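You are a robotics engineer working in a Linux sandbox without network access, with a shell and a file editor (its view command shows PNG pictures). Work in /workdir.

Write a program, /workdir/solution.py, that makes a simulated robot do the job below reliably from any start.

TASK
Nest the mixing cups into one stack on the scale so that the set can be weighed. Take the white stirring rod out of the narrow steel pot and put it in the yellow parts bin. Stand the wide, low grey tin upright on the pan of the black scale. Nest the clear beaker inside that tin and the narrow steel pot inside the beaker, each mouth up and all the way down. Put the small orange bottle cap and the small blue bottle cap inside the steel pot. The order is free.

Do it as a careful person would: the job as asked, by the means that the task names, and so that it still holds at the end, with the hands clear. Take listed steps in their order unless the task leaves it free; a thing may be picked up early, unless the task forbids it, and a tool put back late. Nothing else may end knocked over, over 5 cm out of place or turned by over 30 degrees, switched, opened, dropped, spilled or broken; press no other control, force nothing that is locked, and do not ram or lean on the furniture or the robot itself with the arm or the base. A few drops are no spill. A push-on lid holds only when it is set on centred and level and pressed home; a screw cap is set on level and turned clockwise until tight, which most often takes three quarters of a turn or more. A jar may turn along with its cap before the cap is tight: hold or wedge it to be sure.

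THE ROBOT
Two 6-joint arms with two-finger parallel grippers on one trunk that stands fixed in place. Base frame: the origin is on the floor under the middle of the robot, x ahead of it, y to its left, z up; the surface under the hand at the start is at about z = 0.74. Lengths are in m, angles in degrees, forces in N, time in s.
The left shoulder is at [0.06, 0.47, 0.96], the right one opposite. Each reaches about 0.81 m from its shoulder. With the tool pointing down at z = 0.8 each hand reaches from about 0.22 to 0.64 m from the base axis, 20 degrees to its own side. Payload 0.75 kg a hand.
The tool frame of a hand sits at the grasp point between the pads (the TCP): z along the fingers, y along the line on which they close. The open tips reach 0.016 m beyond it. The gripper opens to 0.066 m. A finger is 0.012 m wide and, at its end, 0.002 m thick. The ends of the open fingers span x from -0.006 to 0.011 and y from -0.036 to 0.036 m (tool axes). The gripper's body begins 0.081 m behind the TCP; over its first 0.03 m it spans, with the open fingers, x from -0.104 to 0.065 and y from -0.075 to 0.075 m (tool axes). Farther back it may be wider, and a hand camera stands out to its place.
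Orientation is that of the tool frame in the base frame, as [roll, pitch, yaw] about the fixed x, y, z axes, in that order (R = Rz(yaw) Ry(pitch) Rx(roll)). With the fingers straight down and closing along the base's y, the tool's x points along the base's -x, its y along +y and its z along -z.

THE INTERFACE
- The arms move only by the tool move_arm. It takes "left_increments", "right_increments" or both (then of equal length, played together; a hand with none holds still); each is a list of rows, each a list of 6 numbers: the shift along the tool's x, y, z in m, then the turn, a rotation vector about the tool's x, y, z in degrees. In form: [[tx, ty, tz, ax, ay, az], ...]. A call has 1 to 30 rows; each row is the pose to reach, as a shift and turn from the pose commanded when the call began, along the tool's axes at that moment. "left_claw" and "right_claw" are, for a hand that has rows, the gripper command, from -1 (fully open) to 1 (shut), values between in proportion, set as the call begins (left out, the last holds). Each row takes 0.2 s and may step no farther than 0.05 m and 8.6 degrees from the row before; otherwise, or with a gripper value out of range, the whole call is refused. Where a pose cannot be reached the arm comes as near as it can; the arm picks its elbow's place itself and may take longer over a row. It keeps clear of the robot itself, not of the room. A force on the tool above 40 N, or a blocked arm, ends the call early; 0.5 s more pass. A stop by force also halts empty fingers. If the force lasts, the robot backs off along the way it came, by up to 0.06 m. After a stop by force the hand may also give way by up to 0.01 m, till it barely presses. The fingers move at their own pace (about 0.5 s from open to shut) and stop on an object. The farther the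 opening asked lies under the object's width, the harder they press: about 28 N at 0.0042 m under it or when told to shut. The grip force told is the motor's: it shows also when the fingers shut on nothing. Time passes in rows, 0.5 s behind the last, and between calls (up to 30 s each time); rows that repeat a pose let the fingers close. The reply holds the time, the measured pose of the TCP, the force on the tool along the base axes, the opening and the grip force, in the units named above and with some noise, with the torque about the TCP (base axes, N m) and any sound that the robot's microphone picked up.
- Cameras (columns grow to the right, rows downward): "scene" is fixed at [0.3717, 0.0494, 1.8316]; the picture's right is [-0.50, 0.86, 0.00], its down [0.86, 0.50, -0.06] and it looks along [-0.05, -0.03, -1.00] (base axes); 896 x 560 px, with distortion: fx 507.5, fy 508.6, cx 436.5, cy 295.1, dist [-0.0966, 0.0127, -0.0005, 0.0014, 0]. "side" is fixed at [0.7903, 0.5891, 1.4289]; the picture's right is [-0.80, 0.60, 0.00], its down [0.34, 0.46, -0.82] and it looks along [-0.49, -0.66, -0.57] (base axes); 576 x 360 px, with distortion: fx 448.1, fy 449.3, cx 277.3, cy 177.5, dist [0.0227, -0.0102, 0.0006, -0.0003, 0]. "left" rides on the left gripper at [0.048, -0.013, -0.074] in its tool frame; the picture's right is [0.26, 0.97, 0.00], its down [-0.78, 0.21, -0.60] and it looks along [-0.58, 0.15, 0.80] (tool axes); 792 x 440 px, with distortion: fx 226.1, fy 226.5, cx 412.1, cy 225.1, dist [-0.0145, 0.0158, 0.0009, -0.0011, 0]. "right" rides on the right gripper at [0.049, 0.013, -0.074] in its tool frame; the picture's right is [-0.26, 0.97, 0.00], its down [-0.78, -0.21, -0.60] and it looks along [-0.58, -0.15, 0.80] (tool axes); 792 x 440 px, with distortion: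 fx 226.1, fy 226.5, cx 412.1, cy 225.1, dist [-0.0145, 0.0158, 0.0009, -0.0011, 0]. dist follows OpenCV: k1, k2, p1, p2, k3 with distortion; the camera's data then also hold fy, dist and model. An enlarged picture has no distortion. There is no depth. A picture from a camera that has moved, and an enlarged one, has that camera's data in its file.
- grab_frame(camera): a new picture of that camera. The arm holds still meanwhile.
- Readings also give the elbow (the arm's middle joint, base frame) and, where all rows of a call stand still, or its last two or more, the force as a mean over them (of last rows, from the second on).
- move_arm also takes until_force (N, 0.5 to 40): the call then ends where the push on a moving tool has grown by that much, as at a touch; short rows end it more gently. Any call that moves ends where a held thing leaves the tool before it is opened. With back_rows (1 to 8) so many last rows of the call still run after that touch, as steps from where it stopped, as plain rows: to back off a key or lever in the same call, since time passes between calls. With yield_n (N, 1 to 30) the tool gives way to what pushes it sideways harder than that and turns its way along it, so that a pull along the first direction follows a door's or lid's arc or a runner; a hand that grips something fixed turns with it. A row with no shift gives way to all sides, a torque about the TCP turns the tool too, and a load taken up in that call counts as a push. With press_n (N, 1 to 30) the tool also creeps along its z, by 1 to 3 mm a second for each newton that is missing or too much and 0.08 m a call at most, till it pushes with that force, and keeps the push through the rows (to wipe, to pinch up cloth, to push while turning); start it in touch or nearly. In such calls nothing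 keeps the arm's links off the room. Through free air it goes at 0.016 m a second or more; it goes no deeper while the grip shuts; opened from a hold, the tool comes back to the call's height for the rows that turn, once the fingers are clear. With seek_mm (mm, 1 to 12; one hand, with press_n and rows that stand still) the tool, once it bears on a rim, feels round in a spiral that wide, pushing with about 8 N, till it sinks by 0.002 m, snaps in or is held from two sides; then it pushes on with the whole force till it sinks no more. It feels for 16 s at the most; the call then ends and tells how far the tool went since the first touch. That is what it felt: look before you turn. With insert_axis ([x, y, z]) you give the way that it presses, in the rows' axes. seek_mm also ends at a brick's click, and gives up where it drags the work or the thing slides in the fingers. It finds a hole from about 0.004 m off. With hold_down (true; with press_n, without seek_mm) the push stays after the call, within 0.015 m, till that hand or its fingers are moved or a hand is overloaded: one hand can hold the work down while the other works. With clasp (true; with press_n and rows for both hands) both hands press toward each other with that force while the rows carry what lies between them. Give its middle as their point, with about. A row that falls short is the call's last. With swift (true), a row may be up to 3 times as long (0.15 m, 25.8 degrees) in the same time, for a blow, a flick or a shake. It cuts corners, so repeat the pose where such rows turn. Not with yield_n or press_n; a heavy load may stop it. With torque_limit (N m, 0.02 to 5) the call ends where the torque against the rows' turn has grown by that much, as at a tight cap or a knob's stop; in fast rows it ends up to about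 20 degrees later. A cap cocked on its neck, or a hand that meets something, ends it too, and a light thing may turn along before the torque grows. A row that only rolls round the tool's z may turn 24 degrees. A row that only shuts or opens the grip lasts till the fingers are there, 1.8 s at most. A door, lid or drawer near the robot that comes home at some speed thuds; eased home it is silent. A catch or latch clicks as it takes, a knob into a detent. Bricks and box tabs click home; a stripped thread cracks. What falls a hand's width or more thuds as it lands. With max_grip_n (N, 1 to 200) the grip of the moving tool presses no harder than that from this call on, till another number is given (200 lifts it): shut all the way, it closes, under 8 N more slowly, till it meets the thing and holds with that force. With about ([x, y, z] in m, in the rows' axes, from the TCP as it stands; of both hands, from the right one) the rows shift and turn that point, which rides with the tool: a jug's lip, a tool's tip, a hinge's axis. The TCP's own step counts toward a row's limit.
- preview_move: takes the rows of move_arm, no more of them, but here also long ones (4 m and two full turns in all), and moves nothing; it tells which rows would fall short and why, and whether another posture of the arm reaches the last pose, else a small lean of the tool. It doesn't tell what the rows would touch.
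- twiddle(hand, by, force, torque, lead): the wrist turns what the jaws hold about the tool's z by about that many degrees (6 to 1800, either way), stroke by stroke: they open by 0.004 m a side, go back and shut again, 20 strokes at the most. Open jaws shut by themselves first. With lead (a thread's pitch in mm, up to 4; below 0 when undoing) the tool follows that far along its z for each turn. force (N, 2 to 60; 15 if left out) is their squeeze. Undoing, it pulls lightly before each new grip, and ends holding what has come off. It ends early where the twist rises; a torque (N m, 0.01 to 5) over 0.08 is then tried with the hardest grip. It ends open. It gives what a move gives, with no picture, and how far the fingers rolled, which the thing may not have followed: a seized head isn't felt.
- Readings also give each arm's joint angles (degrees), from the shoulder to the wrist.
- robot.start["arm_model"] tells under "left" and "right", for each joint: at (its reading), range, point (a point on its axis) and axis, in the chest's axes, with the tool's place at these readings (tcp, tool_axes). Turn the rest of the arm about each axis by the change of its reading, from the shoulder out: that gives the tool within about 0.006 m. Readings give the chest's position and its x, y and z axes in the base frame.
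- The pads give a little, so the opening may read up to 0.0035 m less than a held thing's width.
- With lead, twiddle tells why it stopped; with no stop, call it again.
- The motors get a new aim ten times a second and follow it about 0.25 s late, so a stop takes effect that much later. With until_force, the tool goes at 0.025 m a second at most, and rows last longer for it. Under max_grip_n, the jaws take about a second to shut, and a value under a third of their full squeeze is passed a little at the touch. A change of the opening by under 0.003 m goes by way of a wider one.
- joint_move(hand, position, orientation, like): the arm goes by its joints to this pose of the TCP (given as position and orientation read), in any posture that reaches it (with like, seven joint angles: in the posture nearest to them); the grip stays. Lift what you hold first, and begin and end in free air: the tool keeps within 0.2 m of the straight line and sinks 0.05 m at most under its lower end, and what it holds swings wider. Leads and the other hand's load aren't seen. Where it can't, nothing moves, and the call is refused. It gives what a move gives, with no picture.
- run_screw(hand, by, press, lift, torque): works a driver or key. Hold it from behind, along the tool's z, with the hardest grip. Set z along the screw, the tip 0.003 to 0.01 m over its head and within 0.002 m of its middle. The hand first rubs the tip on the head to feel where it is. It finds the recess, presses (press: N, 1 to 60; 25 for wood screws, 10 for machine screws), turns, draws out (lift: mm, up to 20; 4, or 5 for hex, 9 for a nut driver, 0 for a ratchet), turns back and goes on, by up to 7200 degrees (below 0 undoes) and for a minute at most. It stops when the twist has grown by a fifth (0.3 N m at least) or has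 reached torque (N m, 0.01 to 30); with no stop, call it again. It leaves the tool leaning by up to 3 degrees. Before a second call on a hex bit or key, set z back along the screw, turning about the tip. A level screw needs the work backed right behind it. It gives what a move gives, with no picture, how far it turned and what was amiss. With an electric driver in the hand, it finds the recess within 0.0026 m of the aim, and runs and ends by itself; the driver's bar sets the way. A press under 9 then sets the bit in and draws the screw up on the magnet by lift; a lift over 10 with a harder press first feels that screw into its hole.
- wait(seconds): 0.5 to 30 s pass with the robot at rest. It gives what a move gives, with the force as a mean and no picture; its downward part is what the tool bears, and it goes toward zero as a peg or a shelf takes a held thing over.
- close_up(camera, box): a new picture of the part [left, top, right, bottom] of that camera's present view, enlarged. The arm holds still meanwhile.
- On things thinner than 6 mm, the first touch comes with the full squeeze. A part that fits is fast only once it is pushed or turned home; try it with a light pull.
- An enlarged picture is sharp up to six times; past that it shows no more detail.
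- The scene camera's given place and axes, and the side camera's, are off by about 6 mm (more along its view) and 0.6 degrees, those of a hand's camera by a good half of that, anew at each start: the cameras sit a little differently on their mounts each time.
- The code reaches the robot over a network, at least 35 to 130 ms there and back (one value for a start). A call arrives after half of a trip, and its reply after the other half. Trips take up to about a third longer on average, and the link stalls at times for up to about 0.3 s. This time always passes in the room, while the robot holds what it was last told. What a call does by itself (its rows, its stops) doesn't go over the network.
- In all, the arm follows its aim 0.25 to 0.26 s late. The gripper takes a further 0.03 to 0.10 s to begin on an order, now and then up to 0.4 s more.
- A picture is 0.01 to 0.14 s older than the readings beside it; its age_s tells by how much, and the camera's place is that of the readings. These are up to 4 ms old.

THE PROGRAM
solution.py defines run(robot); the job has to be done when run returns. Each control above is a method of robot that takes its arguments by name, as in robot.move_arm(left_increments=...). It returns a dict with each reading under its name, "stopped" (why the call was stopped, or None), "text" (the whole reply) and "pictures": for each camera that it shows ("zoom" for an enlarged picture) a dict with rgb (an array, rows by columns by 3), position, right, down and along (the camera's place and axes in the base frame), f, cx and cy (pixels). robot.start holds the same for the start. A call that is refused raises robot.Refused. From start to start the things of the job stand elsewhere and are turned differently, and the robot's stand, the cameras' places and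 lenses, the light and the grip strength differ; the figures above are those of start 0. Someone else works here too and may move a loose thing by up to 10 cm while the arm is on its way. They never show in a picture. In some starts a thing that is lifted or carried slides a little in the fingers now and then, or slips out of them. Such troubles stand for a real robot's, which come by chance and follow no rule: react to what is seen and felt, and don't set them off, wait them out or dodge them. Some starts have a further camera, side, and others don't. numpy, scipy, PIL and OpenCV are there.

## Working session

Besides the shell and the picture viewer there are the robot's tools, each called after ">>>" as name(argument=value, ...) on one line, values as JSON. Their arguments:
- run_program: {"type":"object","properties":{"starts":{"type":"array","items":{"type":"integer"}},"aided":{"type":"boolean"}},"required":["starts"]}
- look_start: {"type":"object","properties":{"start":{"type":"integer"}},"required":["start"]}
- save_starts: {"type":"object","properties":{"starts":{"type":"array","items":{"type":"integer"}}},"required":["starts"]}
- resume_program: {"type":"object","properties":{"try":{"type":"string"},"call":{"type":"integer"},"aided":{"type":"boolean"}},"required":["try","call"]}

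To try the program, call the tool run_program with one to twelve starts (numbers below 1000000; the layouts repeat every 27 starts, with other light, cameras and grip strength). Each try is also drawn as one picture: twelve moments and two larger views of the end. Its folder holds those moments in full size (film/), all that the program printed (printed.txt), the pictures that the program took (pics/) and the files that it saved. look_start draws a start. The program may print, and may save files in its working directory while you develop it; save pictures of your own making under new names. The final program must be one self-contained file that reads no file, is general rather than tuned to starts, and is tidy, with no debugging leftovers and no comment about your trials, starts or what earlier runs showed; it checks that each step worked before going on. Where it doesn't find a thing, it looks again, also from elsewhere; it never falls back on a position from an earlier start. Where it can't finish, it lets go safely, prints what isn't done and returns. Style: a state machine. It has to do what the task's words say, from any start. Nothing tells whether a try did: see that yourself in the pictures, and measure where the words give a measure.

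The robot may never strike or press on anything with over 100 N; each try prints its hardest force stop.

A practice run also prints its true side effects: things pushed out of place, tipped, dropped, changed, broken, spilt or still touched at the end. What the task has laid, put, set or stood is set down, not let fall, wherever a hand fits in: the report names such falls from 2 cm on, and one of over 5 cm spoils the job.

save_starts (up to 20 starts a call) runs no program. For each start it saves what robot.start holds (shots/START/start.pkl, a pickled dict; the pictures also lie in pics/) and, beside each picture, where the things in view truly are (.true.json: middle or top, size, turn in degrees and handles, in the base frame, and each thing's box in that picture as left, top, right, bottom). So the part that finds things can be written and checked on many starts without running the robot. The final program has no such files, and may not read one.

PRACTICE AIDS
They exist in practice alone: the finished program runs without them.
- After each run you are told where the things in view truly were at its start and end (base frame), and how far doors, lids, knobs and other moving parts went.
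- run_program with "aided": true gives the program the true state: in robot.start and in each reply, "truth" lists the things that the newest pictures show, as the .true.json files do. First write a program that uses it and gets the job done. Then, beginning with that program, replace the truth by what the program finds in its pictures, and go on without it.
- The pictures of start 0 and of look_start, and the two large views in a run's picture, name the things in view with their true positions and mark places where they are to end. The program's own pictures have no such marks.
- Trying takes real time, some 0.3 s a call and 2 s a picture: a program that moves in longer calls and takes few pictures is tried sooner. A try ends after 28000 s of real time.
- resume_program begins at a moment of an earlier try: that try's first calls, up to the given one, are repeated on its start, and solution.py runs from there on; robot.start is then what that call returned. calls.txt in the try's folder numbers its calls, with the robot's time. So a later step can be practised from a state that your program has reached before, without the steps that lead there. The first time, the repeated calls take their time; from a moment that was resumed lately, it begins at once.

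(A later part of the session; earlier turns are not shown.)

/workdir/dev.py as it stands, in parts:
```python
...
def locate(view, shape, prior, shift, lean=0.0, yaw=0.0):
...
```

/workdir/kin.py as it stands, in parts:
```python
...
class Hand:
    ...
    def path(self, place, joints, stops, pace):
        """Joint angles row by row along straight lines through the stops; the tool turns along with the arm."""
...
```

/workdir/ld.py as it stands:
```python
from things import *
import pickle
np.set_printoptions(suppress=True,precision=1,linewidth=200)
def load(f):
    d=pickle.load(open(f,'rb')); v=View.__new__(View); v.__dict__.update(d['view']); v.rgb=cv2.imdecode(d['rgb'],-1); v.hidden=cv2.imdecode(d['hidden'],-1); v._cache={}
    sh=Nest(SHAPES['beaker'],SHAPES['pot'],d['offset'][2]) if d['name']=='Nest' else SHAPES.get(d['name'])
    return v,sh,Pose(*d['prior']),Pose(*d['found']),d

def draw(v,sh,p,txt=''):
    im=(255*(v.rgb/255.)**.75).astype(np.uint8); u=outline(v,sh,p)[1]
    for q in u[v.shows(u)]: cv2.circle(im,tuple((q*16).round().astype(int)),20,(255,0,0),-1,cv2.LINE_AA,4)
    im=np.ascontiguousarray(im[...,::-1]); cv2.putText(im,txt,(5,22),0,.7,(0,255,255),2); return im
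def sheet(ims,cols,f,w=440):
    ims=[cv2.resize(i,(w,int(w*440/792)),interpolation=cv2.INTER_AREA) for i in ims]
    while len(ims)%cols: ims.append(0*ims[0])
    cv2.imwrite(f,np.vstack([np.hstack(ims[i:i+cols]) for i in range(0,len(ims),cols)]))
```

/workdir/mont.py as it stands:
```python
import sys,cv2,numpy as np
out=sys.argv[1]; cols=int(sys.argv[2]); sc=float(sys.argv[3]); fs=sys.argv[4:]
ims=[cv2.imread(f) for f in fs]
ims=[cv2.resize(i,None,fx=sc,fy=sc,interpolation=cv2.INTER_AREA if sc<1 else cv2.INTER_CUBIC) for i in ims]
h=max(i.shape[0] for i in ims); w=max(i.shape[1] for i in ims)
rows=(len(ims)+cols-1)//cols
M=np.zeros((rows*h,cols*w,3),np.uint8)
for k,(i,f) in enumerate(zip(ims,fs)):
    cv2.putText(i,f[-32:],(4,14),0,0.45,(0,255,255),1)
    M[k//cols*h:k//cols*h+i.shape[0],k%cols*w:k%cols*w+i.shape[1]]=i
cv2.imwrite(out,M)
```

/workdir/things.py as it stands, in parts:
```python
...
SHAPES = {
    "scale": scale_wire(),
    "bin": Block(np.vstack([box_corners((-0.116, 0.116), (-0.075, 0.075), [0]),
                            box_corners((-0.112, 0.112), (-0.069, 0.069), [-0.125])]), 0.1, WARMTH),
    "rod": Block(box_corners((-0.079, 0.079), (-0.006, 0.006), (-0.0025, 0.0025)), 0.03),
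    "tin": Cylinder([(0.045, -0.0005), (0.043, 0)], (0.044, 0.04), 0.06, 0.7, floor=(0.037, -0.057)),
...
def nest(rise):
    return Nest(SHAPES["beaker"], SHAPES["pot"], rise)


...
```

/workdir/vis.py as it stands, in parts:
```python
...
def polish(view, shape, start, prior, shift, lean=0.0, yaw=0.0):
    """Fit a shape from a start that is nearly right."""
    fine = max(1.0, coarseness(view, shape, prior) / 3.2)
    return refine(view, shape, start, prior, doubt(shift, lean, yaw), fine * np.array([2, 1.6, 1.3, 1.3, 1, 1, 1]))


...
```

View /workdir/runs/030_start81/film.png

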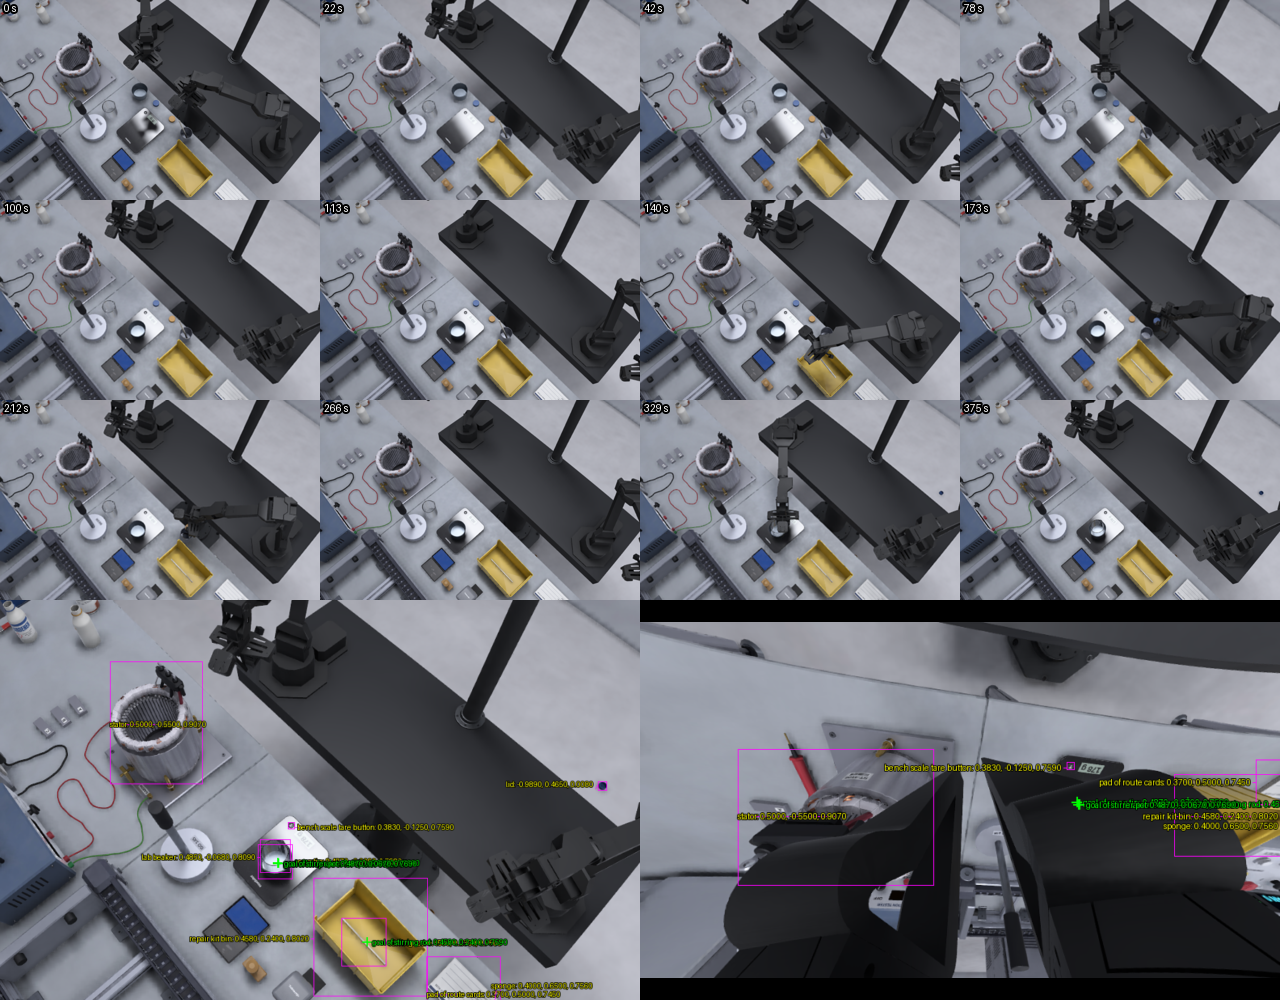

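```bash
cd /workdir && ls -la --time-style=full-iso runs/030_start81 runs/030_start90 | grep -v "L[0-9]*\.\(jpg\|pkl\)" ; grep -l "left the tool" runs/*/log.txt runs/*/printed.txt; grep -B8 -A2 "left the tool;" runs/02*/log.txt | cut -c1-230 | head -50; tail -5 runs/030_start81/calls.txt | cut -c1-200; sed -n 208,212p runs/030_start81/calls.txt | cut -c1-400
```

```text
runs/030_start81:
total 139456
drwxr-xr-x  4 agent agent   12288 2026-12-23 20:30:09.925603276 +0000 .
drwxr-xr-x 53 agent agent    4096 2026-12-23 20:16:20.213568280 +0000 ..
-rw-r--r--  1 agent agent    7422 1970-01-01 00:00:00.000000000 +0000 calls.txt
drwxr-xr-x  2 agent agent    4096 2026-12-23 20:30:09.889603275 +0000 film
-rw-r--r--  1 agent agent 1505975 1970-01-01 00:00:00.000000000 +0000 film.png
-rw-r--r--  1 agent agent   27039 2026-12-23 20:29:36.715143080 +0000 log.txt
drwxr-xr-x  2 agent agent   20480 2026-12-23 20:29:30.623012483 +0000 pics
-rw-r--r--  1 agent agent     259 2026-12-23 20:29:36.715143080 +0000 printed.txt
-rw-r--r--  1 agent agent   93620 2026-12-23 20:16:19.843403934 +0000 solution.py
-rw-r--r--  1 agent agent 4225078 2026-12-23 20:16:21.840357332 +0000 start.pkl

runs/030_start90:
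total 109956
drwxr-xr-x  4 agent agent   12288 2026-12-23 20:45:24.457641850 +0000 .
drwxr-xr-x 53 agent agent    4096 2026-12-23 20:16:20.213568280 +0000 ..
-rw-r--r--  1 agent agent    9518 1970-01-01 00:00:00.000000000 +0000 calls.txt
drwxr-xr-x  2 agent agent    4096 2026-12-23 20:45:24.421641848 +0000 film
-rw-r--r--  1 agent agent 1472398 1970-01-01 00:00:00.000000000 +0000 film.png
-rw-r--r--  1 agent agent   26731 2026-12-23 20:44:30.049639555 +0000 log.txt
drwxr-xr-x  2 agent agent   12288 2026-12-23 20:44:30.032128180 +0000 pics
-rw-r--r--  1 agent agent     123 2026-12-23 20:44:30.049639555 +0000 printed.txt
-rw-r--r--  1 agent agent   93620 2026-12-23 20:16:20.225374627 +0000 solution.py
-rw-r--r--  1 agent agent 4225198 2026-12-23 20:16:21.819699997 +0000 start.pkl
runs/030_start81/log.txt
runs/010_start1/printed.txt
runs/011_start0/printed.txt
runs/030_start81/printed.txt
355 369.4 s close_up
356 369.7 s close_up
357 372.0 s move_arm
358 373.4 s move_arm
359 374.7 s move_arm
208 243.2 s move_arm
209 243.2 s close_up
210 246.3 s move_arm
211 247.9 s move_arm
212 249.6 s move_arm
```

```bash
cd /workdir && grep -v "fit_upright\|confirm\|find_\|<genexpr>" runs/030_start90/log.txt | cut -c1-700 | awk '/==> \(.(pot|beaker)/{f=1} f' | head -150
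```

```text
  ==> ('beaker', 'right', 0, 1) host None tilt 12 cost 0.5 [340.  30. 835.]
APPROACH #136 t=162 w 0.0115 tip [ 282.  -381.8 1076.5] bias [11.   7.7 -4.3] skew [ 3.5  2.7 -1.4]
   L059 #139 fit beaker off [ 1.4  3.6 -3.1] lean [-2.  -0.6] sup 0.81 seen 0.92
   L060 #142 fit beaker off [-0.   1.   1.8] lean [-0.2  0.1] sup 0.89 seen 0.83
GRASP #142 t=178 w 0.0336 tip [ 410.2 -153.7  848.4] bias [12.1  3.8 -1.8] skew [ 2.4  4.7 -1.3]
   shut #144 w 0.0038 Fg 32.9 tip [-22.4  27.7 -14.9]
   L061 #146 measure_load beaker off [ 2.1  2.6 -1.5] lean [-0.6  1.3] sup 0.82 seen 0.45
  load [ -1.9 -35.3 -11.5] lean [-0.5  1.4] w 0.0038
CARRY #146 t=182 w 0.0038 tip [ 408.4 -153.   835.3] bias [12.1  3.8 -1.8] skew [ 2.4  4.7 -1.3]
ALIGN #147 t=186 w 0.0038 tip [310.6  48.3 829.6] bias [12.1  3.8 -1.8] skew [ 2.4  4.7 -1.3]
   L062 #148 measure_load beaker off [ 0.5 -0.2 -0.4] lean [0.  0.2] sup 0.83 seen 0.47
  load [ -1.9 -35.8 -11.1] lean [-1.2  0.9] w 0.0038
LOWER #148 t=186 w 0.0038 tip [310.6  48.3 829.6] bias [12.1  3.8 -1.8] skew [ 2.4  4.7 -1.3]
   sink #150 15.0 lag 3.1 side [1.  0.5] F [3.2, 8.2, 9.9] w 0.0038 
RELEASE #150 t=190 w 0.0038 tip [310.3  43.5 821.1] bias [12.1  3.8 -1.8] skew [ 2.4  4.7 -1.3]
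SURVEY #154 t=198
  AT scale [527. -17. 758.] bin [505. 217. 865.] tin [513. -18. 818.] beaker [343.  29. 835.] pot [358. 174. 820.] blue cap [358. 174. 760.] orange cap [358. 174. 760.] rod [505. 217. 747.] missing []
PLAN #160 t=198
  ==> ('pot', 'left', 0, -1) host beaker tilt 12 cost 0.7 [342.6  28.8 855. ]
APPROACH #161 t=198 w 0.0406 tip [ 277.8  385.3 1083.8] bias [ 6.4 -4.1  2.7] skew [-2.9  0.8  1.2]
   L069 #164 fit pot off [-2.1 -0.   1.9] lean [ 1.6 -3. ] sup 0.81 seen 0.99
   L070 #166 fit pot off [ 0.2  0.6 -0.1] lean [-0.  -0.1] sup 0.82 seen 0.86
GRASP #166 t=207 w 0.0304 tip [337.4 153.5 834.7] bias [ 6.5 -1.5  0.6] skew [-2.2 -2.6  0.9]
   shut #171 w 0.0038 Fg 32.5 tip [-22.6 -18.7 -10.6]
   L071 #173 measure_load pot off [ 1.2  0.1 -3.5] lean [ 1.6 -0.4] sup 0.63 seen 0.56
   L072 #173 measure_load pot off [ 1.9  0.8 -1.3] lean [2.6 0.3] sup 0.56 seen 0.54
  load [-1.5 30.8 -5.8] lean [ 1.7 -0.9] w 0.0038
CARRY #173 t=215 w 0.0038 tip [334.4 153.4 821.1] bias [ 6.5 -1.5  0.6] skew [-2.2 -2.6  0.9]
ALIGN #174 t=219 w 0.0038 tip [365.4  48.7 916. ] bias [ 6.5 -1.5  0.6] skew [-2.2 -2.6  0.9]
   L073 #175 measure_load pot off [-1.6  0.5  3.7] lean [-1.9  0.8] sup 0.80 seen 0.53
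   L074 #176 fit beaker off [-0.2 -1.1  0. ] lean [-0.5  1.4] sup 0.86 seen 0.88
   L075 #178 measure_load pot off [-0.5 -0.1  0.4] lean [-0.4 -0.1] sup 0.82 seen 0.53
   L076 #179 fit beaker off [0.6 0.  0.6] lean [-0. -0.] sup 0.84 seen 0.64
   L077 #181 measure_load pot off [-1.1  0.2 -0.6] lean [ 4.2 -1.9] sup 0.75 seen 0.54
   L078 #182 fit beaker off [ 1.   0.7 -0.1] lean [ 0. -0.] sup 0.81 seen 0.12
  load [-0.3 28.6 -9.9] lean [ 4.3 -2. ] w 0.0038
LOWER #182 t=224 w 0.0038 tip [317.6  14.9 915.7] bias [ 6.8 -2.4  0.2] skew [-2.6 -1.1  1.1]
   sink #186 20.0 lag 7.3 side [-0.7 -3.3] F [3.3, -6.8, 10.9] w 0.0038 EST mid [-0.4 -0.1] TRUE mid [ 2.5 -1.9] tilt 6 z [0.841, 0.929] EST foot z 0.8444
   L079 #188 measure_load pot off [-0.4  1.4 -1.9] lean [ 3.5 -4.1] sup 0.68 seen 0.57
   L080 #188 measure_load pot off [ 1.2  0.7 -4.7] lean [ 4.3 -4.4] sup 0.70 seen 0.59
   sink #194 20.0 lag 3.5 side [ 2.3 -3. ] F [1.2, -3.3, 7.6] w 0.0038 EST mid [ 2.1 -2.3] TRUE mid [ 5.5 -9.9] tilt 13 z [0.843, 0.94] EST foot z 0.8448
  XX Blocked the left arm stopped: fell short
RECOVER #196 t=242 w 0.0042 tip [326.8  -4.3 889. ] bias [ 6.8 -2.4  0.2] skew [-2.6 -1.1  1.1]
   sink #199 6.0 lag -5.1 side [ 0.5 -1.5] F [-13.1, 13.0, 27.4] w 0.0038 EST mid [  3.5 158.4] TRUE mid [ -2.7 135.1] tilt 1 z [0.74, 0.821] EST foot z 0.7340
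   sink #201 6.0 lag -0.3 side [ 2.2 -3.4] F [-12.1, 10.2, 31.7] w 0.0038 EST mid [  3.9 156.7] TRUE mid [ -2.7 134.1] tilt 2 z [0.74, 0.822] EST foot z 0.7340
   sink #203 6.0 lag -0.6 side [2.5 0.5] F [-5.4, 6.4, 28.5] w 0.0035 EST mid [  6.4 152.9] TRUE mid [ -0.7 131.1] tilt 4 z [0.74, 0.824] EST foot z 0.7328
SURVEY #207 t=260
  AT scale [526. -17. 758.] bin [506. 217. 865.] tin [513. -18. 818.] beaker [356.  48. 835.] pot [350. 192. 820.] blue cap [350. 192. 760.] orange cap [350. 192. 760.] rod [506. 217. 746.] missing []
PLAN #214 t=260
  ==> ('pot', 'left', 0, 1) host beaker tilt 12 cost 1.0 [355.6  47.5 855. ]
APPROACH #215 t=260 w 0.0093 tip [ 271.   383.9 1090.8] bias [ 6.6 -2.5  1.6] skew [-2.9  0.8  1.2]
   L088 #218 fit pot off [-2.4 -0.8 -1.8] lean [ 2.2 -2.8] sup 0.84 seen 0.96
   L089 #223 fit pot off [ 0.5  1.2 -0. ] lean [-0. -0.] sup 0.85 seen 0.78
GRASP #223 t=274 w 0.0301 tip [372.7 217.  835.1] bias [ 6.3 -0.2  1.2] skew [-2.  -2.6  0.8]
   shut #228 w 0.0042 Fg 32.9 tip [ 24.2  25.5 -10.2]
   L090 #230 measure_load pot off [ 3.3  3.5 -2.5] lean [-3.7 -3.5] sup 0.81 seen 0.59
  load [ -1.  -29.7  -9.7] lean [-3.4 -3.6] w 0.0035
CARRY #230 t=282 w 0.0035 tip [370.7 218.1 823.8] bias [ 6.3 -0.2  1.2] skew [-2.  -2.6  0.8]
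ALIGN #231 t=286 w 0.0035 tip [311.8  23.3 910.9] bias [ 6.3 -0.2  1.2] skew [-2.  -2.6  0.8]
   L091 #232 measure_load pot off [-0.   0.  -0.1] lean [-0.2 -0. ] sup 0.94 seen 0.60
   L092 #233 fit beaker off [ 1.4  1.1 -3.4] lean [-0.2  0.5] sup 0.83 seen 1.00
   L093 #235 measure_load pot off [ 0.  0. -0.] lean [-0.1  0. ] sup 0.91 seen 0.60
   L094 #236 fit beaker off [-1.5 -1.8  0.6] lean [-0.  0.] sup 0.88 seen 0.56
   L095 #238 measure_load pot off [-0.1  0.8 -0.7] lean [ 3.4 -2.1] sup 0.83 seen 0.62
   L096 #239 fit beaker off [-0.7 -1.8  0. ] lean [-0.  0.] sup 0.87 seen 0.11
  load [ -0.1 -29.3  -9. ] lean [ 3.  -2.4] w 0.0035
LOWER #239 t=290 w 0.0035 tip [380.9  67.  913.5] bias [ 6.6 -0.2  4. ] skew [-2.1 -2.1  0.9]
   sink #245 20.0 lag 12.0 side [ 2.2 -0.6] F [8.5, -9.2, 16.9] w 0.0035 EST mid [ 3.  -0.1] TRUE mid [ 4.3 -3.9] tilt 5 z [0.84, 0.926] EST foot z 0.8463
   L097 #247 measure_load pot off [ 0.2 -0.5  0.5] lean [ 1.9 -2.1] sup 0.84 seen 0.60
   sink #253 20.0 lag 11.1 side [ 3.8 -0.5] F [-2.5, 2.1, 9.7] w 0.0038 EST mid [ 4.5 -2.2] TRUE mid [ 5.3 -4.9] tilt 4 z [0.84, 0.926] EST foot z 0.8463
   L098 #255 measure_load pot off [ 0.3 -0.7  1.5] lean [-0.9 -1.2] sup 0.92 seen 0.58
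   sink #261 20.0 lag 1.5 side [-0.1 -1.4] F [0.4, -2.8, 5.0] w 0.0035 EST mid [-1.1  3.1] TRUE mid [-1.7  2.1] tilt 1 z [0.839, 0.921] EST foot z 0.8442
   sink #263 43.3 lag 1.7 side [-0.6  0.4] F [2.5, -3.9, 6.0] w 0.0035 EST mid [-1.1  1.4] TRUE mid [-2.7  0.1] tilt 1 z [0.821, 0.903] EST foot z 0.8263
   sink #265 13.0 lag 6.1 side [ 0.9 -1. ] F [0.4, -1.6, 7.9] w 0.0035 EST mid [-1.8  1.7] TRUE mid [-0.7  0.1] tilt 1 z [0.778, 0.86] EST foot z 0.7833
RELEASE #265 t=321 w 0.0035 tip [378.7  64.7 843.3] bias [ 6.6 -0.2  4. ] skew [-2.1 -2.1  0.9]
SURVEY #269 t=329
  AT scale [527. -17. 758.] bin [506. 217. 865.] tin [513. -18. 818.] beaker [353.  49. 835.] pot [353.  47. 855.] blue cap [353.  47. 795.] orange cap [353.  47. 795.] rod [506. 217. 746.] missing []
PLAN #276 t=329
  ==> ('push', 'left', -1) host None tilt 12 cost 0.4 [353.   49.2 835. ]
PRESS #277 t=329 w 0.0093 tip [ 274.1  385.6 1088.7] bias [ 6.7 -0.9  1.2] skew [-2.9  0.8  1.2]
   L106 #280 fit beaker off [ 6.2 -7.9 -0.5] lean [ 1.6 -1.6] sup 0.61 seen 0.79
   L107 #280 fit Nest off [-1.3  2.3 -5.4] lean [ 1.3 -1.7] sup 0.68 seen 0.88
   L108 #280 fit pot off [-1.   2.1 -4.8] lean [ 1.5 -3.2] sup 0.76 seen 0.83
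   gauge 20.0 off [ 6.3 -7.9 -0.4] sup 0.41  TRUE rise 16.2 tilts 1 0
  XX Setback the beaker is not where it was seen
RECOVER #280 t=337 w 0.0442 tip [358.6  88.9 891.1] bias [ 6.7 -0.9  1.2] skew [-2.9  0.8  1.2]
SURVEY #284 t=346
  AT scale [527. -17. 758.] bin [506. 217. 865.] tin [513. -18. 818.] beaker [353.  49. 835.] pot [353.  47. 855.] blue cap [353.  47. 795.] orange cap [353.  47. 795.] rod [506. 217. 746.] missing []
PLAN #291 t=346
  ==> ('push', 'right', 1) host None tilt 12 cost 0.4 [353.   49.1 835. ]
PRESS #292 t=346 w 0.0118 tip [ 281.7 -385.5 1077.9] bias [11.5  6.3 -2.2] skew [ 3.1  3.6 -1.4]
   L116 #295 fit beaker off [ 9.9 16.3 -4.6] lean [0.2 1.6] sup 0.73 seen 0.89
   L117 #295 fit Nest off [ 1.4  5.8 -5. ] lean [-0.1 -0. ] sup 0.69 seen 0.93
   L118 #295 fit pot off [ 0.7  5.1 -3.5] lean [1.  1.4] sup 0.79 seen 0.91
   gauge 18.0 off [ 1.2  5.5 -2.7] sup 0.72  TRUE rise 16.2 tilts 1 0
   L119 #298 fit beaker off [4.6 8.2 4.5] lean [-0.3  0.6] sup 0.82 seen 0.91
   L120 #298 fit Nest off [-1.8  1.2  0.9] lean [-0.   0.3] sup 0.83 seen 0.94
   L121 #298 fit pot off [-1.8  1.4  0.8] lean [-0.6  0.5] sup 0.82 seen 0.92
   gauge 17.0 off [-1.9  1.2  2. ] sup 0.83  TRUE rise 16.2 tilts 1 0
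   bear #337 120 s from [-0.   1.  14.2] z/lead/F 14.2/-1/-1 11.6/2/3 8.3/3/2 8.0/8/10 3.6/9/12 3.1/13/14 2.5/17/16 1.4/21/18 0.9/26/20 -1.7/26/17 -2.2/31/23 -4.2/27/17 -4.6/32/22 -6.5/30/19 -8.1/33/21 -9.7/33/20 -11.1/34/20 -12.8/35/22 -13.6/34/22 -13.9/33/22 -13.9/33/22 -13.9/32/21 -14.0/34/22 side [0.6 1.8] F [0.3, 3.6, 22.4] w 0.0413  TRUE rise -5.8 tilts 1 1
SEAT #339 t=487 w 0.0224 tip [354.8  54.1 861.5] bias [12.1 -0.8 -1.6] skew [ 2.8  3.2 -1.3]
   L122 #341 fit beaker off [-4.1 -2.7  0. ] lean [-0.6 -0.3] sup 0.91 seen 0.90
   L123 #341 fit Nest off [-4.7 -3.3 -0.1] lean [ 1.  -0.4] sup 0.80 seen 0.93
   L124 #341 fit pot off [-7.9 -5.5  5.6] lean [3.1 1.3] sup 0.87 seen 0.94
   gauge -9.0 off [-4.5 -3.3  0.9] sup 0.72  TRUE rise -4.8 tilts 0 0
   L125 #344 fit beaker off [-0.1  1.7 -2. ] lean [-0.9  0.2] sup 0.88 seen 0.82
   L126 #344 fit Nest off [-2.1 -0.3  2.3] lean [2.2 0.4] sup 0.70 seen 0.85
   L127 #344 fit pot off [-3.9 -1.   7.6] lean [2.1 1.8] sup 0.87 seen 0.87
   gauge -5.0 off [-3.4 -0.9  3.3] sup 0.78  TRUE rise -4.8 tilts 0 0
   shut #348 w 0.0000 Fg 9.1 tip [-31.2  15.4  -3. ]
   shut #352 w 0.0000 Fg 25.9 tip [-30.1  15.3  -2.3]
   shut #358 w 0.0061 Fg 4.0 tip [-30.3   9.9  -9.6]
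   shut #364 w 0.0003 Fg 0.0 tip [-32.   15.8  -2.4]
   shut #368 w 0.0035 Fg 5.2 tip [-31.   11.8  -5.2]
   bear #407 137 s from [-31.   11.8  -5.2] z/lead/F -5.2/0/0 -4.6/6/-0 -5.7/10/2 -7.1/13/4 -7.8/18/5 -7.7/23/8 -7.8/28/11 -7.7/33/11 -7.7/38/14 -7.7/43/16 -8.3/45/16 -8.9/47/17 -9.5/48/18 -10.0/47/17 -10.5/49/18 -11.1/48/17 -11.6/49/17 -11.9/50/20 -12.2/47/16 -12.5/51/19 -12.8/49/18 -12.9/49/17 -12.9/51/19 -12.9/50/18 side [1.5 1.4] F [-0.9, -0.5, 17.6] w 0.0042  TRUE rise -11.8 tilts 6 7
   L128 #411 fit beaker off [-8.6  4.1 -4.4] lean [-2.3 -1.1] sup 0.91 seen 0.87
   L129 #411 fit Nest off [-11.2   1.   -3.7] lean [0.5 0.2] sup 0.77 seen 0.95
   L130 #411 fit pot off [-11.3   2.3  -5.7] lean [-0.4  1.1] sup 0.66 seen 0.99
   gauge -6.0 off [-11.6   0.9  -2.7] sup 0.78  TRUE rise -10.8 tilts 0 0
SURVEY #413 t=680
  AT scale [526. -17. 758.] bin [506. 217. 865.] tin [513. -18. 818.] beaker [333.  48. 835.] pot [335.  49. 824.] blue cap [335.  49. 764.] orange cap [335.  49. 764.] rod [506. 217. 746.] missing []
PLAN #419 t=680
  ==> ('beaker', 'right', 0, 1) host tin tilt 26 cost 2.7 [513.3 -18.  857. ]
APPROACH #420 t=680 w 0.0122 tip [ 277.8 -383.9 1078.3] bias [11.   4.9 -0.1] skew [ 3.   3.5 -1.4]
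   L137 #423 fit Nest off [-0.4  1.2  2.7] lean [-2.1  0.8] sup 0.64 seen 1.00
   gauge -11.0 off [-0.4  1.2  2.7] sup 0.64  TRUE rise -10.8 tilts 0 0
   L138 #426 fit Nest off [ 1.1 -0.7 -0.4] lean [-0.2 -0.2] sup 0.75 seen 0.90
   gauge -11.0 off [ 1.1 -0.7 -0.4] sup 0.75  TRUE rise -10.8 tilts 0 0
GRASP #426 t=692 w 0.0342 tip [305.5  68.3 850.2] bias [12.6  3.5 -1.3] skew [ 0.8  3.9 -0.4]
   shut #428 w 0.0070 Fg 33.1 tip [-27.4  19.3 -23.9]
   L139 #430 measure_load Nest off [1.2 4.1 0. ] lean [2.4 3. ] sup 0.71 seen 0.45
  load [ -6.4 -33.  -22.5] lean [2.8 3.2] w 0.007
CARRY #430 t=696 w 0.0070 tip [304.9  65.1 821.7] bias [12.6  3.5 -1.3] skew [ 0.8  3.9 -0.4]
ALIGN #431 t=701 w 0.0070 tip [530.9 -87.1 897. ] bias [12.6  3.5 -1.3] skew [ 0.8  3.9 -0.4]
   L140 #432 measure_load Nest off [ 1.1 -0.  -1.2] lean [ 0.2 -2. ] sup 0.70 seen 0.47
   L141 #432 measure_load Nest off [ 0.3  0.8 -0.3] lean [ 0.1 -1.6] sup 0.71 seen 0.45
   L142 #433 fit tin off [6.9 5.1 7.7] lean [ 3.2 -2. ] sup 0.90 seen 1.00
   L143 #435 measure_load Nest off [ 0.2  0.2 -0.5] lean [ 0.1 -0. ] sup 0.70 seen 0.47
   L144 #436 fit tin off [-6.3 -1.3  0. ] lean [0. 0.] sup 0.88 seen 0.58
   L145 #438 measure_load Nest off [-1.3  0.1  1.3] lean [-0.4 -0.9] sup 0.67 seen 0.46
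   L146 #438 measure_load Nest off [-1.4 -0.2  1.6] lean [-0.7  0.1] sup 0.67 seen 0.45
   L147 #439 fit tin off [-4.  -0.9  0.1] lean [ 0. -0.] sup 0.85 seen 0.36
  load [ -6.7 -32.8 -22.1] lean [-0.2 -0.8] w 0.007
LOWER #439 t=706 w 0.0070 tip [494.3   7.4 901.4] bias [12.   3.1 -6.2] skew [ 4.1  2.7 -1.8]
   sink #445 20.0 lag -0.5 side [-0.9  1.7] F [-2.8, -1.8, 2.4] w 0.0070 EST mid [-0.3 -0.7] TRUE mid [-1.5 -1.7] tilt 2 z [0.832, 0.93] EST foot z 0.8294
   sink #447 37.5 lag 0.4 side [1.2 1.4] F [3.4, 3.0, 3.1] w 0.0070 EST mid [-1.2  0.9] TRUE mid [-2.5  0.3] tilt 2 z [0.81, 0.908] EST foot z 0.8075
   sink #449 13.0 lag 1.5 side [-0.2 -0.1] F [4.3, 4.9, 3.0] w 0.0070 EST mid [0.  2.3] TRUE mid [-1.5  2.3] tilt 2 z [0.774, 0.871] EST foot z 0.7709
   sink #451 5.0 lag 6.3 side [1.  1.1] F [5.3, 5.3, 8.0] w 0.0070 EST mid [-0.1  2.3] TRUE mid [-2.5  2.3] tilt 2 z [0.762, 0.859] EST foot z 0.7590
RELEASE #451 t=721 w 0.0070 tip [492.9   8.1 828.5] bias [12.   3.1 -6.2] skew [ 4.1  2.7 -1.8]
SURVEY #455 t=730
```

```bash
cd /workdir && R=runs/030_start90; python mont.py v/a.png 4 0.45 $R/L075.jpg $R/L077.jpg $R/L078.jpg $R/L080.jpg $R/L093.jpg $R/L095.jpg $R/L096.jpg $R/L097.jpg; python - <<'EOF'
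import os,glob,numpy as np
R='runs/030_start90'
fs=sorted(glob.glob(R+'/pics/*.png')); ts=[(os.path.getmtime(f),os.path.basename(f)) for f in fs]+[(os.path.getmtime(f),os.path.basename(f)) for f in glob.glob(R+'/L*.jpg')]
ts.sort(); print(len(fs)); t0=ts[0][0]
print(' '.join('%s:%.1f'%(n.split('.')[0],t-p) for (p,_),(t,n) in list(zip(ts,ts[1:]))[:130]))
EOF
uptime
```

```text
157
000_right:0.0 000_scene:0.0 000_side:0.0 002_zoom:0.0 005_zoom:0.0 006_scene:0.0 007_zoom:0.0 008_zoom:0.0 010_zoom:0.0 011_zoom:0.0 012_zoom:0.0 013_zoom:0.0 014_zoom:0.0 019_zoom:0.0 029_scene:0.0 031_left:0.0 039_scene:0.0 040_zoom:0.0 041_zoom:0.0 042_zoom:0.0 043_zoom:0.0 044_zoom:0.0 045_zoom:0.0 050_zoom:0.0 052_zoom:0.0 058_zoom:0.0 061_scene:0.0 062_zoom:0.0 065_right:0.0 073_scene:0.0 074_zoom:0.0 075_zoom:0.0 076_zoom:0.0 077_zoom:0.0 078_zoom:0.0 079_zoom:0.0 084_zoom:0.0 086_zoom:0.0 093_zoom:0.0 096_zoom:0.0 098_zoom:0.0 105_left:0.0 109_scene:0.0 110_zoom:0.0 111_zoom:0.0 112_zoom:0.0 113_zoom:0.0 114_zoom:0.0 119_zoom:0.0 122_zoom:0.0 128_zoom:0.0 130_zoom:0.0 132_zoom:0.0 143_left:0.0 146_scene:0.0 147_zoom:0.0 148_zoom:0.0 149_zoom:0.0 150_zoom:0.0 151_zoom:0.0 161_zoom:0.0 164_zoom:0.0 169_zoom:0.0 171_zoom:0.0 179_scene:0.0 180_zoom:0.0 181_zoom:0.0 182_zoom:0.0 183_zoom:0.0 184_zoom:0.0 188_zoom:0.0 190_zoom:0.0 198_zoom:0.0 200_zoom:0.0 201_zoom:0.0 204_zoom:0.0 205_zoom:0.0 207_zoom:0.0 208_zoom:0.0 211_left:0.0 214_zoom:0.0 220_left:0.0 222_left:0.0 226_left:0.0 228_left:0.0 230_left:0.0 237_scene:0.0 238_zoom:0.0 239_zoom:0.0 240_zoom:0.0 241_zoom:0.0 242_zoom:0.0 243_zoom:0.0 247_zoom:0.0 252_zoom:0.0 260_zoom:0.0 262_zoom:0.0 263_zoom:0.0 265_zoom:0.0 266_zoom:0.0 269_zoom:0.0 270_zoom:0.0 275_left:0.0 278_zoom:0.0 283_left:0.0 287_zoom:0.0 292_left:0.0 294_left:0.0 296_left:0.0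 303_scene:0.0 304_zoom:0.0 305_zoom:0.0 306_zoom:0.0 307_zoom:0.0 308_zoom:0.0 309_zoom:0.0 313_zoom:0.0 318_scene:0.0 319_zoom:0.0 320_zoom:0.0 321_zoom:0.0 322_zoom:0.0 323_zoom:0.0 324_zoom:0.0 328_zoom:0.0 331_zoom:0.0 375_right:0.0 379_zoom:0.0 383_zoom:0.0 451_right:0.0
 20:47:45 up 11:02,  0 users,  load average: 0.02, 0.04, 0.07
```

View /workdir/v/a.png

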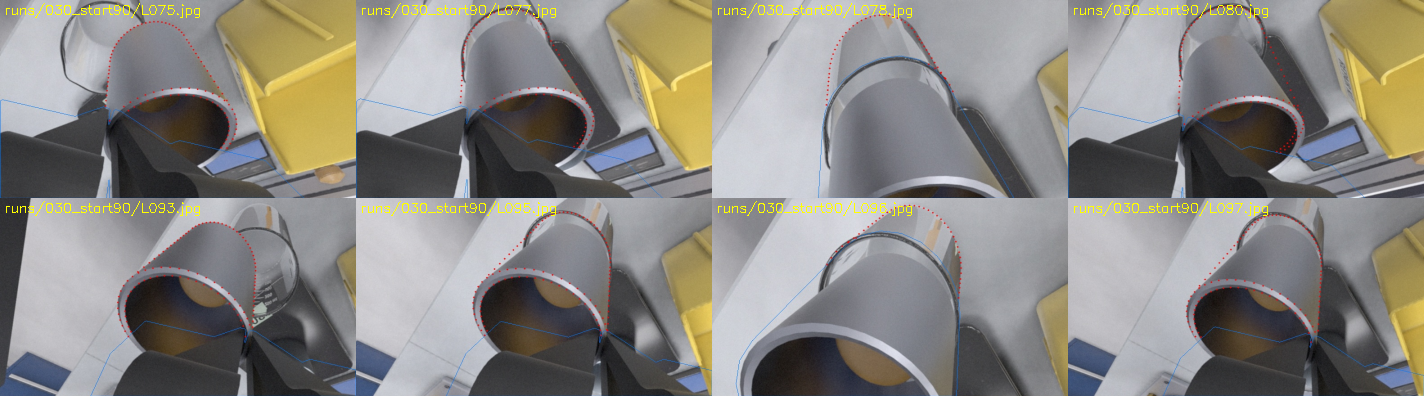

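```bash
cd /workdir && cat > t28.py <<'EOF'
from ld import *
import sys,time
v,sh,prior,found,d=load('runs/030_start90/L107.pkl')
shift,lean,_=d['args']; t=time.time()
both=locate(v,nest(.02),prior,shift,lean); print(time.time()-t,both.score,both.support)
for r in np.arange(.01,.03,.002):
    f=polish(v,nest(r),both,prior,shift,lean); print(round(r,3),'%.2f %.2f'%(f.score,f.support),(f.centre-prior.centre)*1000)
b=locate(v,SHAPES['beaker'],prior,shift,lean)
for r in np.arange(.01,.03,.002):
    f=polish(v,nest(r),b,prior,shift,lean); print(round(r,3),'%.2f %.2f'%(f.score,f.support),f.seen)
EOF
python t28.py; python - <<'EOF'
import os,glob
R='/workdir/runs/030_start90'
ts=sorted((os.path.getmtime(f),os.path.basename(f)) for f in glob.glob(R+'/L*.jpg'))
print(' '.join('%s:%.0f'%(n[1:4],t-p) for (p,_),(t,n) in zip(ts,ts[1:])))
EOF
ls runs; cat e_yaw.py | head -60
```

```text
0.3294346332550049 -530.6421997160401 0.680701794213973
0.01 -9530632.73 0.44 [-1.   2.1 -4.8]
0.012 -63.54 0.47 [-1.1  2.2 -4.4]
0.014 -15111.19 0.48 [-1.1  2.4 -5.4]
0.016 -130657.55 0.47 [-1.2  2.4 -4.8]
0.018 -1519071.95 0.69 [-1.3  2.4 -3.3]
0.02 -3284.75 0.68 [-1.3  2.3 -5.3]
0.022 -22212.58 0.64 [-1.1  2.1 -7.5]
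0.024 -200674.55 0.48 [-1.1  2.2 -5.9]
0.026 -11707.31 0.43 [-1.1  2.2 -6.5]
0.028 -1003731.97 0.42 [-1.2  2.4 -5.2]
0.01 -191881.15 0.39 0.8646362098138748
0.012 -697084.59 0.40 0.8634812286689418
0.014 -96101.49 0.39 0.8592150170648463
0.016 -2398491.01 0.41 0.8549488054607507
0.018 -50.38 0.38 0.8506825938566551
0.02 -949068.51 0.39 0.8506825938566551
0.022 -47474.68 0.38 0.8421501706484641
0.024 -85717.91 0.42 0.833617747440273
0.026 -77097.15 0.40 0.833617747440273
0.028 -168711.64 0.40 0.8250853242320818
002:7 003:3 004:0 005:0 006:0 007:0 008:5 009:0 010:0 011:4 012:0 013:2 014:2 015:3 016:15 017:22 018:21 019:0 020:2 021:2 022:2 023:2 024:2 025:9 026:3 027:8 028:12 029:2 030:20 031:0 032:2 033:2 034:2 035:2 036:2 037:9 038:3 039:16 040:5 041:5 042:23 043:0 044:2 045:2 046:2 047:2 048:8 049:4 050:10 051:4 052:4 053:27 054:0 055:2 056:2 057:2 058:2 059:19 060:4 061:7 062:7 063:16 064:0 065:2 066:2 067:2 068:2 069:8 070:3 071:11 072:0 073:9 074:2 075:5 076:2 077:4 078:2 079:16 080:0 081:91 082:0 083:2 084:2 085:2 086:3 087:2 088:9 089:7 090:14 091:13 092:2 093:6 094:2 095:6 096:2 097:22 098:25 099:50 100:0 101:2 102:2 103:2 104:2 105:2 106:10 107:0 108:0 109:14 110:0 111:2 112:2 113:2 114:2 115:2 116:10 117:0 118:0 119:7 120:0 121:0 122:294 123:0 124:0 125:9 126:0 127:0 128:458 129:0 130:0 131:11 132:0 133:3 134:3 135:2 136:3 137:11 138:6 139:11 140:17 141:0 142:5 143:8 144:3 145:8 146:0 147:4 148:65 149:0 150:3 151:2 152:2 153:2
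003_start0
004_start0
005_start1
006_start2
007_start1
008_start1
009_start1
009_start2
009_start3
010_start1
010_start16
011_start0
011_start16
011_start5
012_start11
012_start13
012_start16
012_start20
012_start25
012_start31
012_start38
012_start9
013_start11
013_start13
013_start20
013_start25
013_start31
013_start9
014_start5
015_start5
016_start5
017_start5
018_start5
019_start5
020_start5
021_start5
022_start5
023_start5
024_start9
025_start5
026_start5
027_start5
028_start5
029_start54
029_start55
029_start57
029_start59
029_start61
029_start63
030_start81
030_start90
import sys; sys.path.insert(0,'/workdir')
from plan import *
import pickle
np.set_printoptions(suppress=True,precision=1,linewidth=200)
def run(robot):
    st=pickle.load(open('/workdir/shots/5/start.pkl','rb'))
    class R:
        start=st
        def __getattr__(s,n): return getattr(robot,n)
    L=Link(R()); L.reading=robot.wait(seconds=.5); h=Hand(L,'left'); h.bias=np.array([-7.2,-3.3,3.6])/1000; h.goal=h.tip,h.read_axes
    def T():
        r=robot.grab_frame(camera='left'); t={x['name']:x for x in r['truth']}; a,b=t['stirrer pot'],t['lab beaker']
        return a['centre'][2],b['centre'][2],(b['yaw']-a['yaw'])%360
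    p=h.tip; A=h.read_axes; c=p+A[:,1]*.0293
    h.move(p-.025*UP,A,pace=.008)
    for ang in (-7,-13,-20,-28,19,24,30,9,3):
        Z=about_up(math.radians(ang)); q=c+Z@(p-c)
        h.move(q-.04*UP,Z@A,pace=.008); h.sink(.015); out=[]
        for k in range(14):
            lag=h.sink(.003); out.append('%.1f'%(lag*1000))
            if lag>.0028 or h.tip[2]<.858: break
        a=T(); h.move(h.tip+.02*UP,pace=.02); b=T()
        print(ang,'lags',*out[-4:],'seat',a,'lifted',b)
        if b[1]>.814: break
    v=L.picture('side' if 'side' in L.lens else 'scene',L.lens['side' if 'side' in L.lens else 'scene'].project(np.array([[.465,.017,.74],[.465,.017,.92],[.42,.06,.8],[.51,-.03,.8]])))
```

```bash
cd /workdir && for r in runs/029_*; do echo $r $(stat -c %y $r/start.pkl | cut -c12-19) $(stat -c %y $r/log.txt | cut -c12-19) $(tail -1 $r/calls.txt); done; for r in 019 020 021 022 023 025 026 027; do echo "== $r"; head -c 1500 runs/${r}_start5/printed.txt; done
```

```text
runs/029_start54 19:08:34 19:43:58 686 987.8 s close_up
runs/029_start55 19:08:32 19:34:59 505 769.5 s close_up
runs/029_start57 19:07:38 19:40:45 518 929.2 s close_up
runs/029_start59 19:07:38 19:49:55 713 1158.2 s close_up
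runs/029_start61 19:07:35 19:24:27 345 542.3 s close_up
runs/029_start63 19:07:38 19:18:08 354 363.9 s close_up
== 019
-7 lags 1.2 1.0 2.5 4.7 seat (0.834, 0.809, 194.0) lifted (0.85, 0.826, 194.0)
== 020
lag 17.5 t 529 tipz 865.5 Fz 16.1 pot 0.831 0 bk 0.809 0
hold lag 11.5 t 560 tipz 859.5 Fz 9.1 pot 0.826 0 bk 0.809 0
hold lag 8.3 t 591 tipz 856.3 Fz 7.9 pot 0.822 1 bk 0.809 0
hold lag 5.9 t 621 tipz 853.9 Fz 8.3 pot 0.821 1 bk 0.809 0
circle 0.003 lag 6.8 None t 628 tipz 854.8 Fz 0.2 pot 0.821 0 bk 0.81 0
circle 0.003 lag 17.2 None t 634 tipz 854.0 Fz 3.7 pot 0.82 0 bk 0.809 0
circle 0.006 lag 17.4 None t 640 tipz 853.4 Fz 4.5 pot 0.82 0 bk 0.809 0
circle 0.006 lag 17.8 None t 646 tipz 853.3 Fz 5.4 pot 0.82 0 bk 0.809 0
end t 648 tipz 905.6 Fz -7.8 pot 0.82 0 bk 0.809 0
== 021
lag 23.6 side [-0.5  0.1] t 541 tipz 864.1 Fz 4.6 pot 0.83 0 bk 0.809 0
lag 20.4 side [-0.1 -1. ] t 553 tipz 859.5 Fz 14.9 pot 0.826 0 bk 0.809 0
lag 22.4 side [ 0.6 -0.8] t 565 tipz 856.9 Fz 16.9 pot 0.823 0 bk 0.809 0
lag 22.7 side [ 0.8 -0.8] t 577 tipz 854.6 Fz 16.4 pot 0.821 0 bk 0.809 0
lag 23.0 side [ 1.3 -0.1] t 589 tipz 852.6 Fz 17.2 pot 0.819 0 bk 0.809 0
lag 23.2 side [0.1 0. ] t 601 tipz 850.8 Fz 15.5 pot 0.817 0 bk 0.809 0
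lag 23.3 side [-0.7  0.3] t 613 tipz 849.1 Fz 17.4 pot 0.816 0 bk 0.809 0
lag 23.7 side [ 0.3 -1.6] t 625 tipz 847.8 Fz 13.0 pot 0.815 1 bk 0.809 0
lag 24.5 side [-1.8  1.7] t 637 tipz 847.3 Fz 4.9 pot 0.814 0 bk 0.809 0
lag 23.6 side [0.3 0.1] t 649 tipz 845.9 Fz 14.6 pot 0.813 1 bk 0.809 0
lag 23.4 side [0.2 0. ] t 661 tipz 844.3 Fz 17.5 pot 0.811 0 bk 0.809 0
lag 24.6 side [0.4 0. ] t 673 tipz 843.9 Fz 18.7 pot 0.811 0 bk 0.809 0
lag 24.9 side [ 0.6 -0.4] t 685 tipz 843.8 Fz 18.0 pot 0.811 0 bk 0.809 0
lag 25.5 side [-0.5  1.3] t 697 tipz 844.3 Fz 5.7 pot 0.811 0 bk 0.809 0
end t 702 tipz 903.9 Fz -9.2 pot 0.811 0 bk 0.809 0
later t 732 tipz 915.6 Fz -1.4 pot 0.811 0 bk 0.809 0
later t 763 tipz 919.9 Fz -1.3 pot 0.811 0 bk 0.809 0
== 022
fwd 0.005 lag 24.0 side [ 0.7 -1.3] tipz 842.9 Fz 17.4 pot [0.459, 0.022, 0.811] 0 bk 0.809 0
fwd 0.005 lag 25.4 side [-1.5 -0. ] tipz 843.3 Fz 5.3 pot [0.458, 0.024, 0.811] 0 bk 0.809 0
fwd 0.005 lag 24.4 side [ 0.6 -0.9] tipz 842.7 Fz 14.1 pot [0.459, 0.023, 0.811] 0 bk 0.809 0
fwd 0.009 lag 23.9 side [ 3.  -1.5] tipz 840.2 Fz 17.7 pot [0.464, 0.019, 0.81] 0 bk 0.809 0
fwd 0.009 lag 25.3 side [-2.3  1. ] tipz 840.4 Fz 3.9 pot [0.46, 0.021, 0.81] 0 bk 0.809 0
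fwd 0.009 lag 24.4 side [ 2.  -2.2] tipz 839.9 Fz 15.9 pot [0.464, 0.018, 0.81] 0 bk 0.809 0
fwd 0.013 lag 21.9 side [ 0.7 -1.8] tipz 839.9 Fz 13.3 pot [0.464, 0.014, 0.81] 1 bk 0.809 1
fwd 0.013 lag 25.2 side [0.  0.7] tipz 840.1 Fz 3.5 pot [0.464, 0.016, 0.81] 1 bk 0.809 0
fwd 0.013 lag 24.2 side [ 1.5 -0.8] tipz 839.3 Fz 13.9 pot [0.466, 0.015, 0.81] 1 bk 0.809 0
== 023
pinch 0.0053 tipz 855.7 Fz -4.5 pot [0.458, 0.021, 0.812] 2 bk 0.81 2
w 0.0075 lag 5.8 side [ 0.7 -1.3] tipz 827.1 Fz 6.0 pot [0.459, 0.02, 0.812] 1 bk 0.809 0
w 0.0088 lag 8.1 side [-0.7 -0.6] tipz 817.2 Fz 10.0 pot [0.456, 0.021, 0.812] 2 bk 0.81 2
w 0.0092 lag 14.6 side [ 2.4 -0.9] tipz 813.8 Fz 13.6 pot [0.457, 0.022, 0.811] 1 bk 0.81 1
w 0.0092 lag 18.3 side [ 0.7 -0.5] tipz 814.1 Fz 0.3 pot [0.456, 0.022, 0.812] 1 bk 0.81 1
up tipz 874.9 Fz -8.4 pot [0.459, 0.018, 0.811] 0 bk 0.809 0
pinch 0.0053 tipz 852.8 Fz 7.2 pot [0.46, 0.018, 0.811] 1 bk 0.809 0
w 0.0083 lag 3.1 side [-1.   0.4] tipz 822.8 Fz 8.2 pot [0.46, 0.019, 0.811] 1 bk 0.81 1
w 0.0092 lag 10.9 side [ 1.6 -2.6] tipz 815.8 Fz 12.0 pot [0.462, 0.018, 0.811] 2 bk 0.81 1
w 0.0095 lag 16.5 side [ 1.6 -2.4] tipz 814.3 Fz 15.4 pot [0.462, 0.019, 0.811] 2 bk 0.81 2
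w 0.0092 lag 18.2 side [-0.9  0.4] tipz 814.5 Fz 2.6 pot [0.46, 0.022, 0.811] 2 bk 0.811 2
up tipz 870.1 Fz -8.6 pot [0.462, 0.017, 0.81] 0 bk 0.809 0
== 025
in tipz 849.3 Fz -2.8 pot [0.46, 0.023, 0.811] 0 bk 0.809 0
wall [-0.5 -0.   0.2] tipz 852.7 Fz -0.9 pot [0.463, 0.019, 0.811] 0 bk 0.809 0
w 0.0000 lag 19.1 side [ 3.  -3.9] tipz 851.8 Fz 16.3 pot [0.464, 0.017, 0.812] 3 bk 0.81 3
lag 19.8 side [-0.5 -0. ] tipz 851.6 Fz 3.9 pot [0.463, 0.019, 0.811] 1 bk 0.809 0
lag 18.8 side [ 1.8 -3.3] tipz 850.4 Fz 12.5 pot [0.464, 0.017, 0.811] 3 bk 0.81 2
lag 15.2 side [-1.2  5.2] tipz 845.6 Fz 0.8 pot [0.463, 0.018, 0.81] 0 bk 0.809 0
lag -0.3 side [-2.1  2.2] tipz 825.3 Fz 2.9 pot [0.463, 0.018, 0.81] 0 bk 0.809 0
up tipz 871.3 Fz -7.5 pot [0.463, 0.018, 0.81] 0 bk 0.809 0
later tipz 889.4 Fz -1.5 pot [0.463, 0.018, 0.81] 0 bk 0.809 0
== 026
== 027
```

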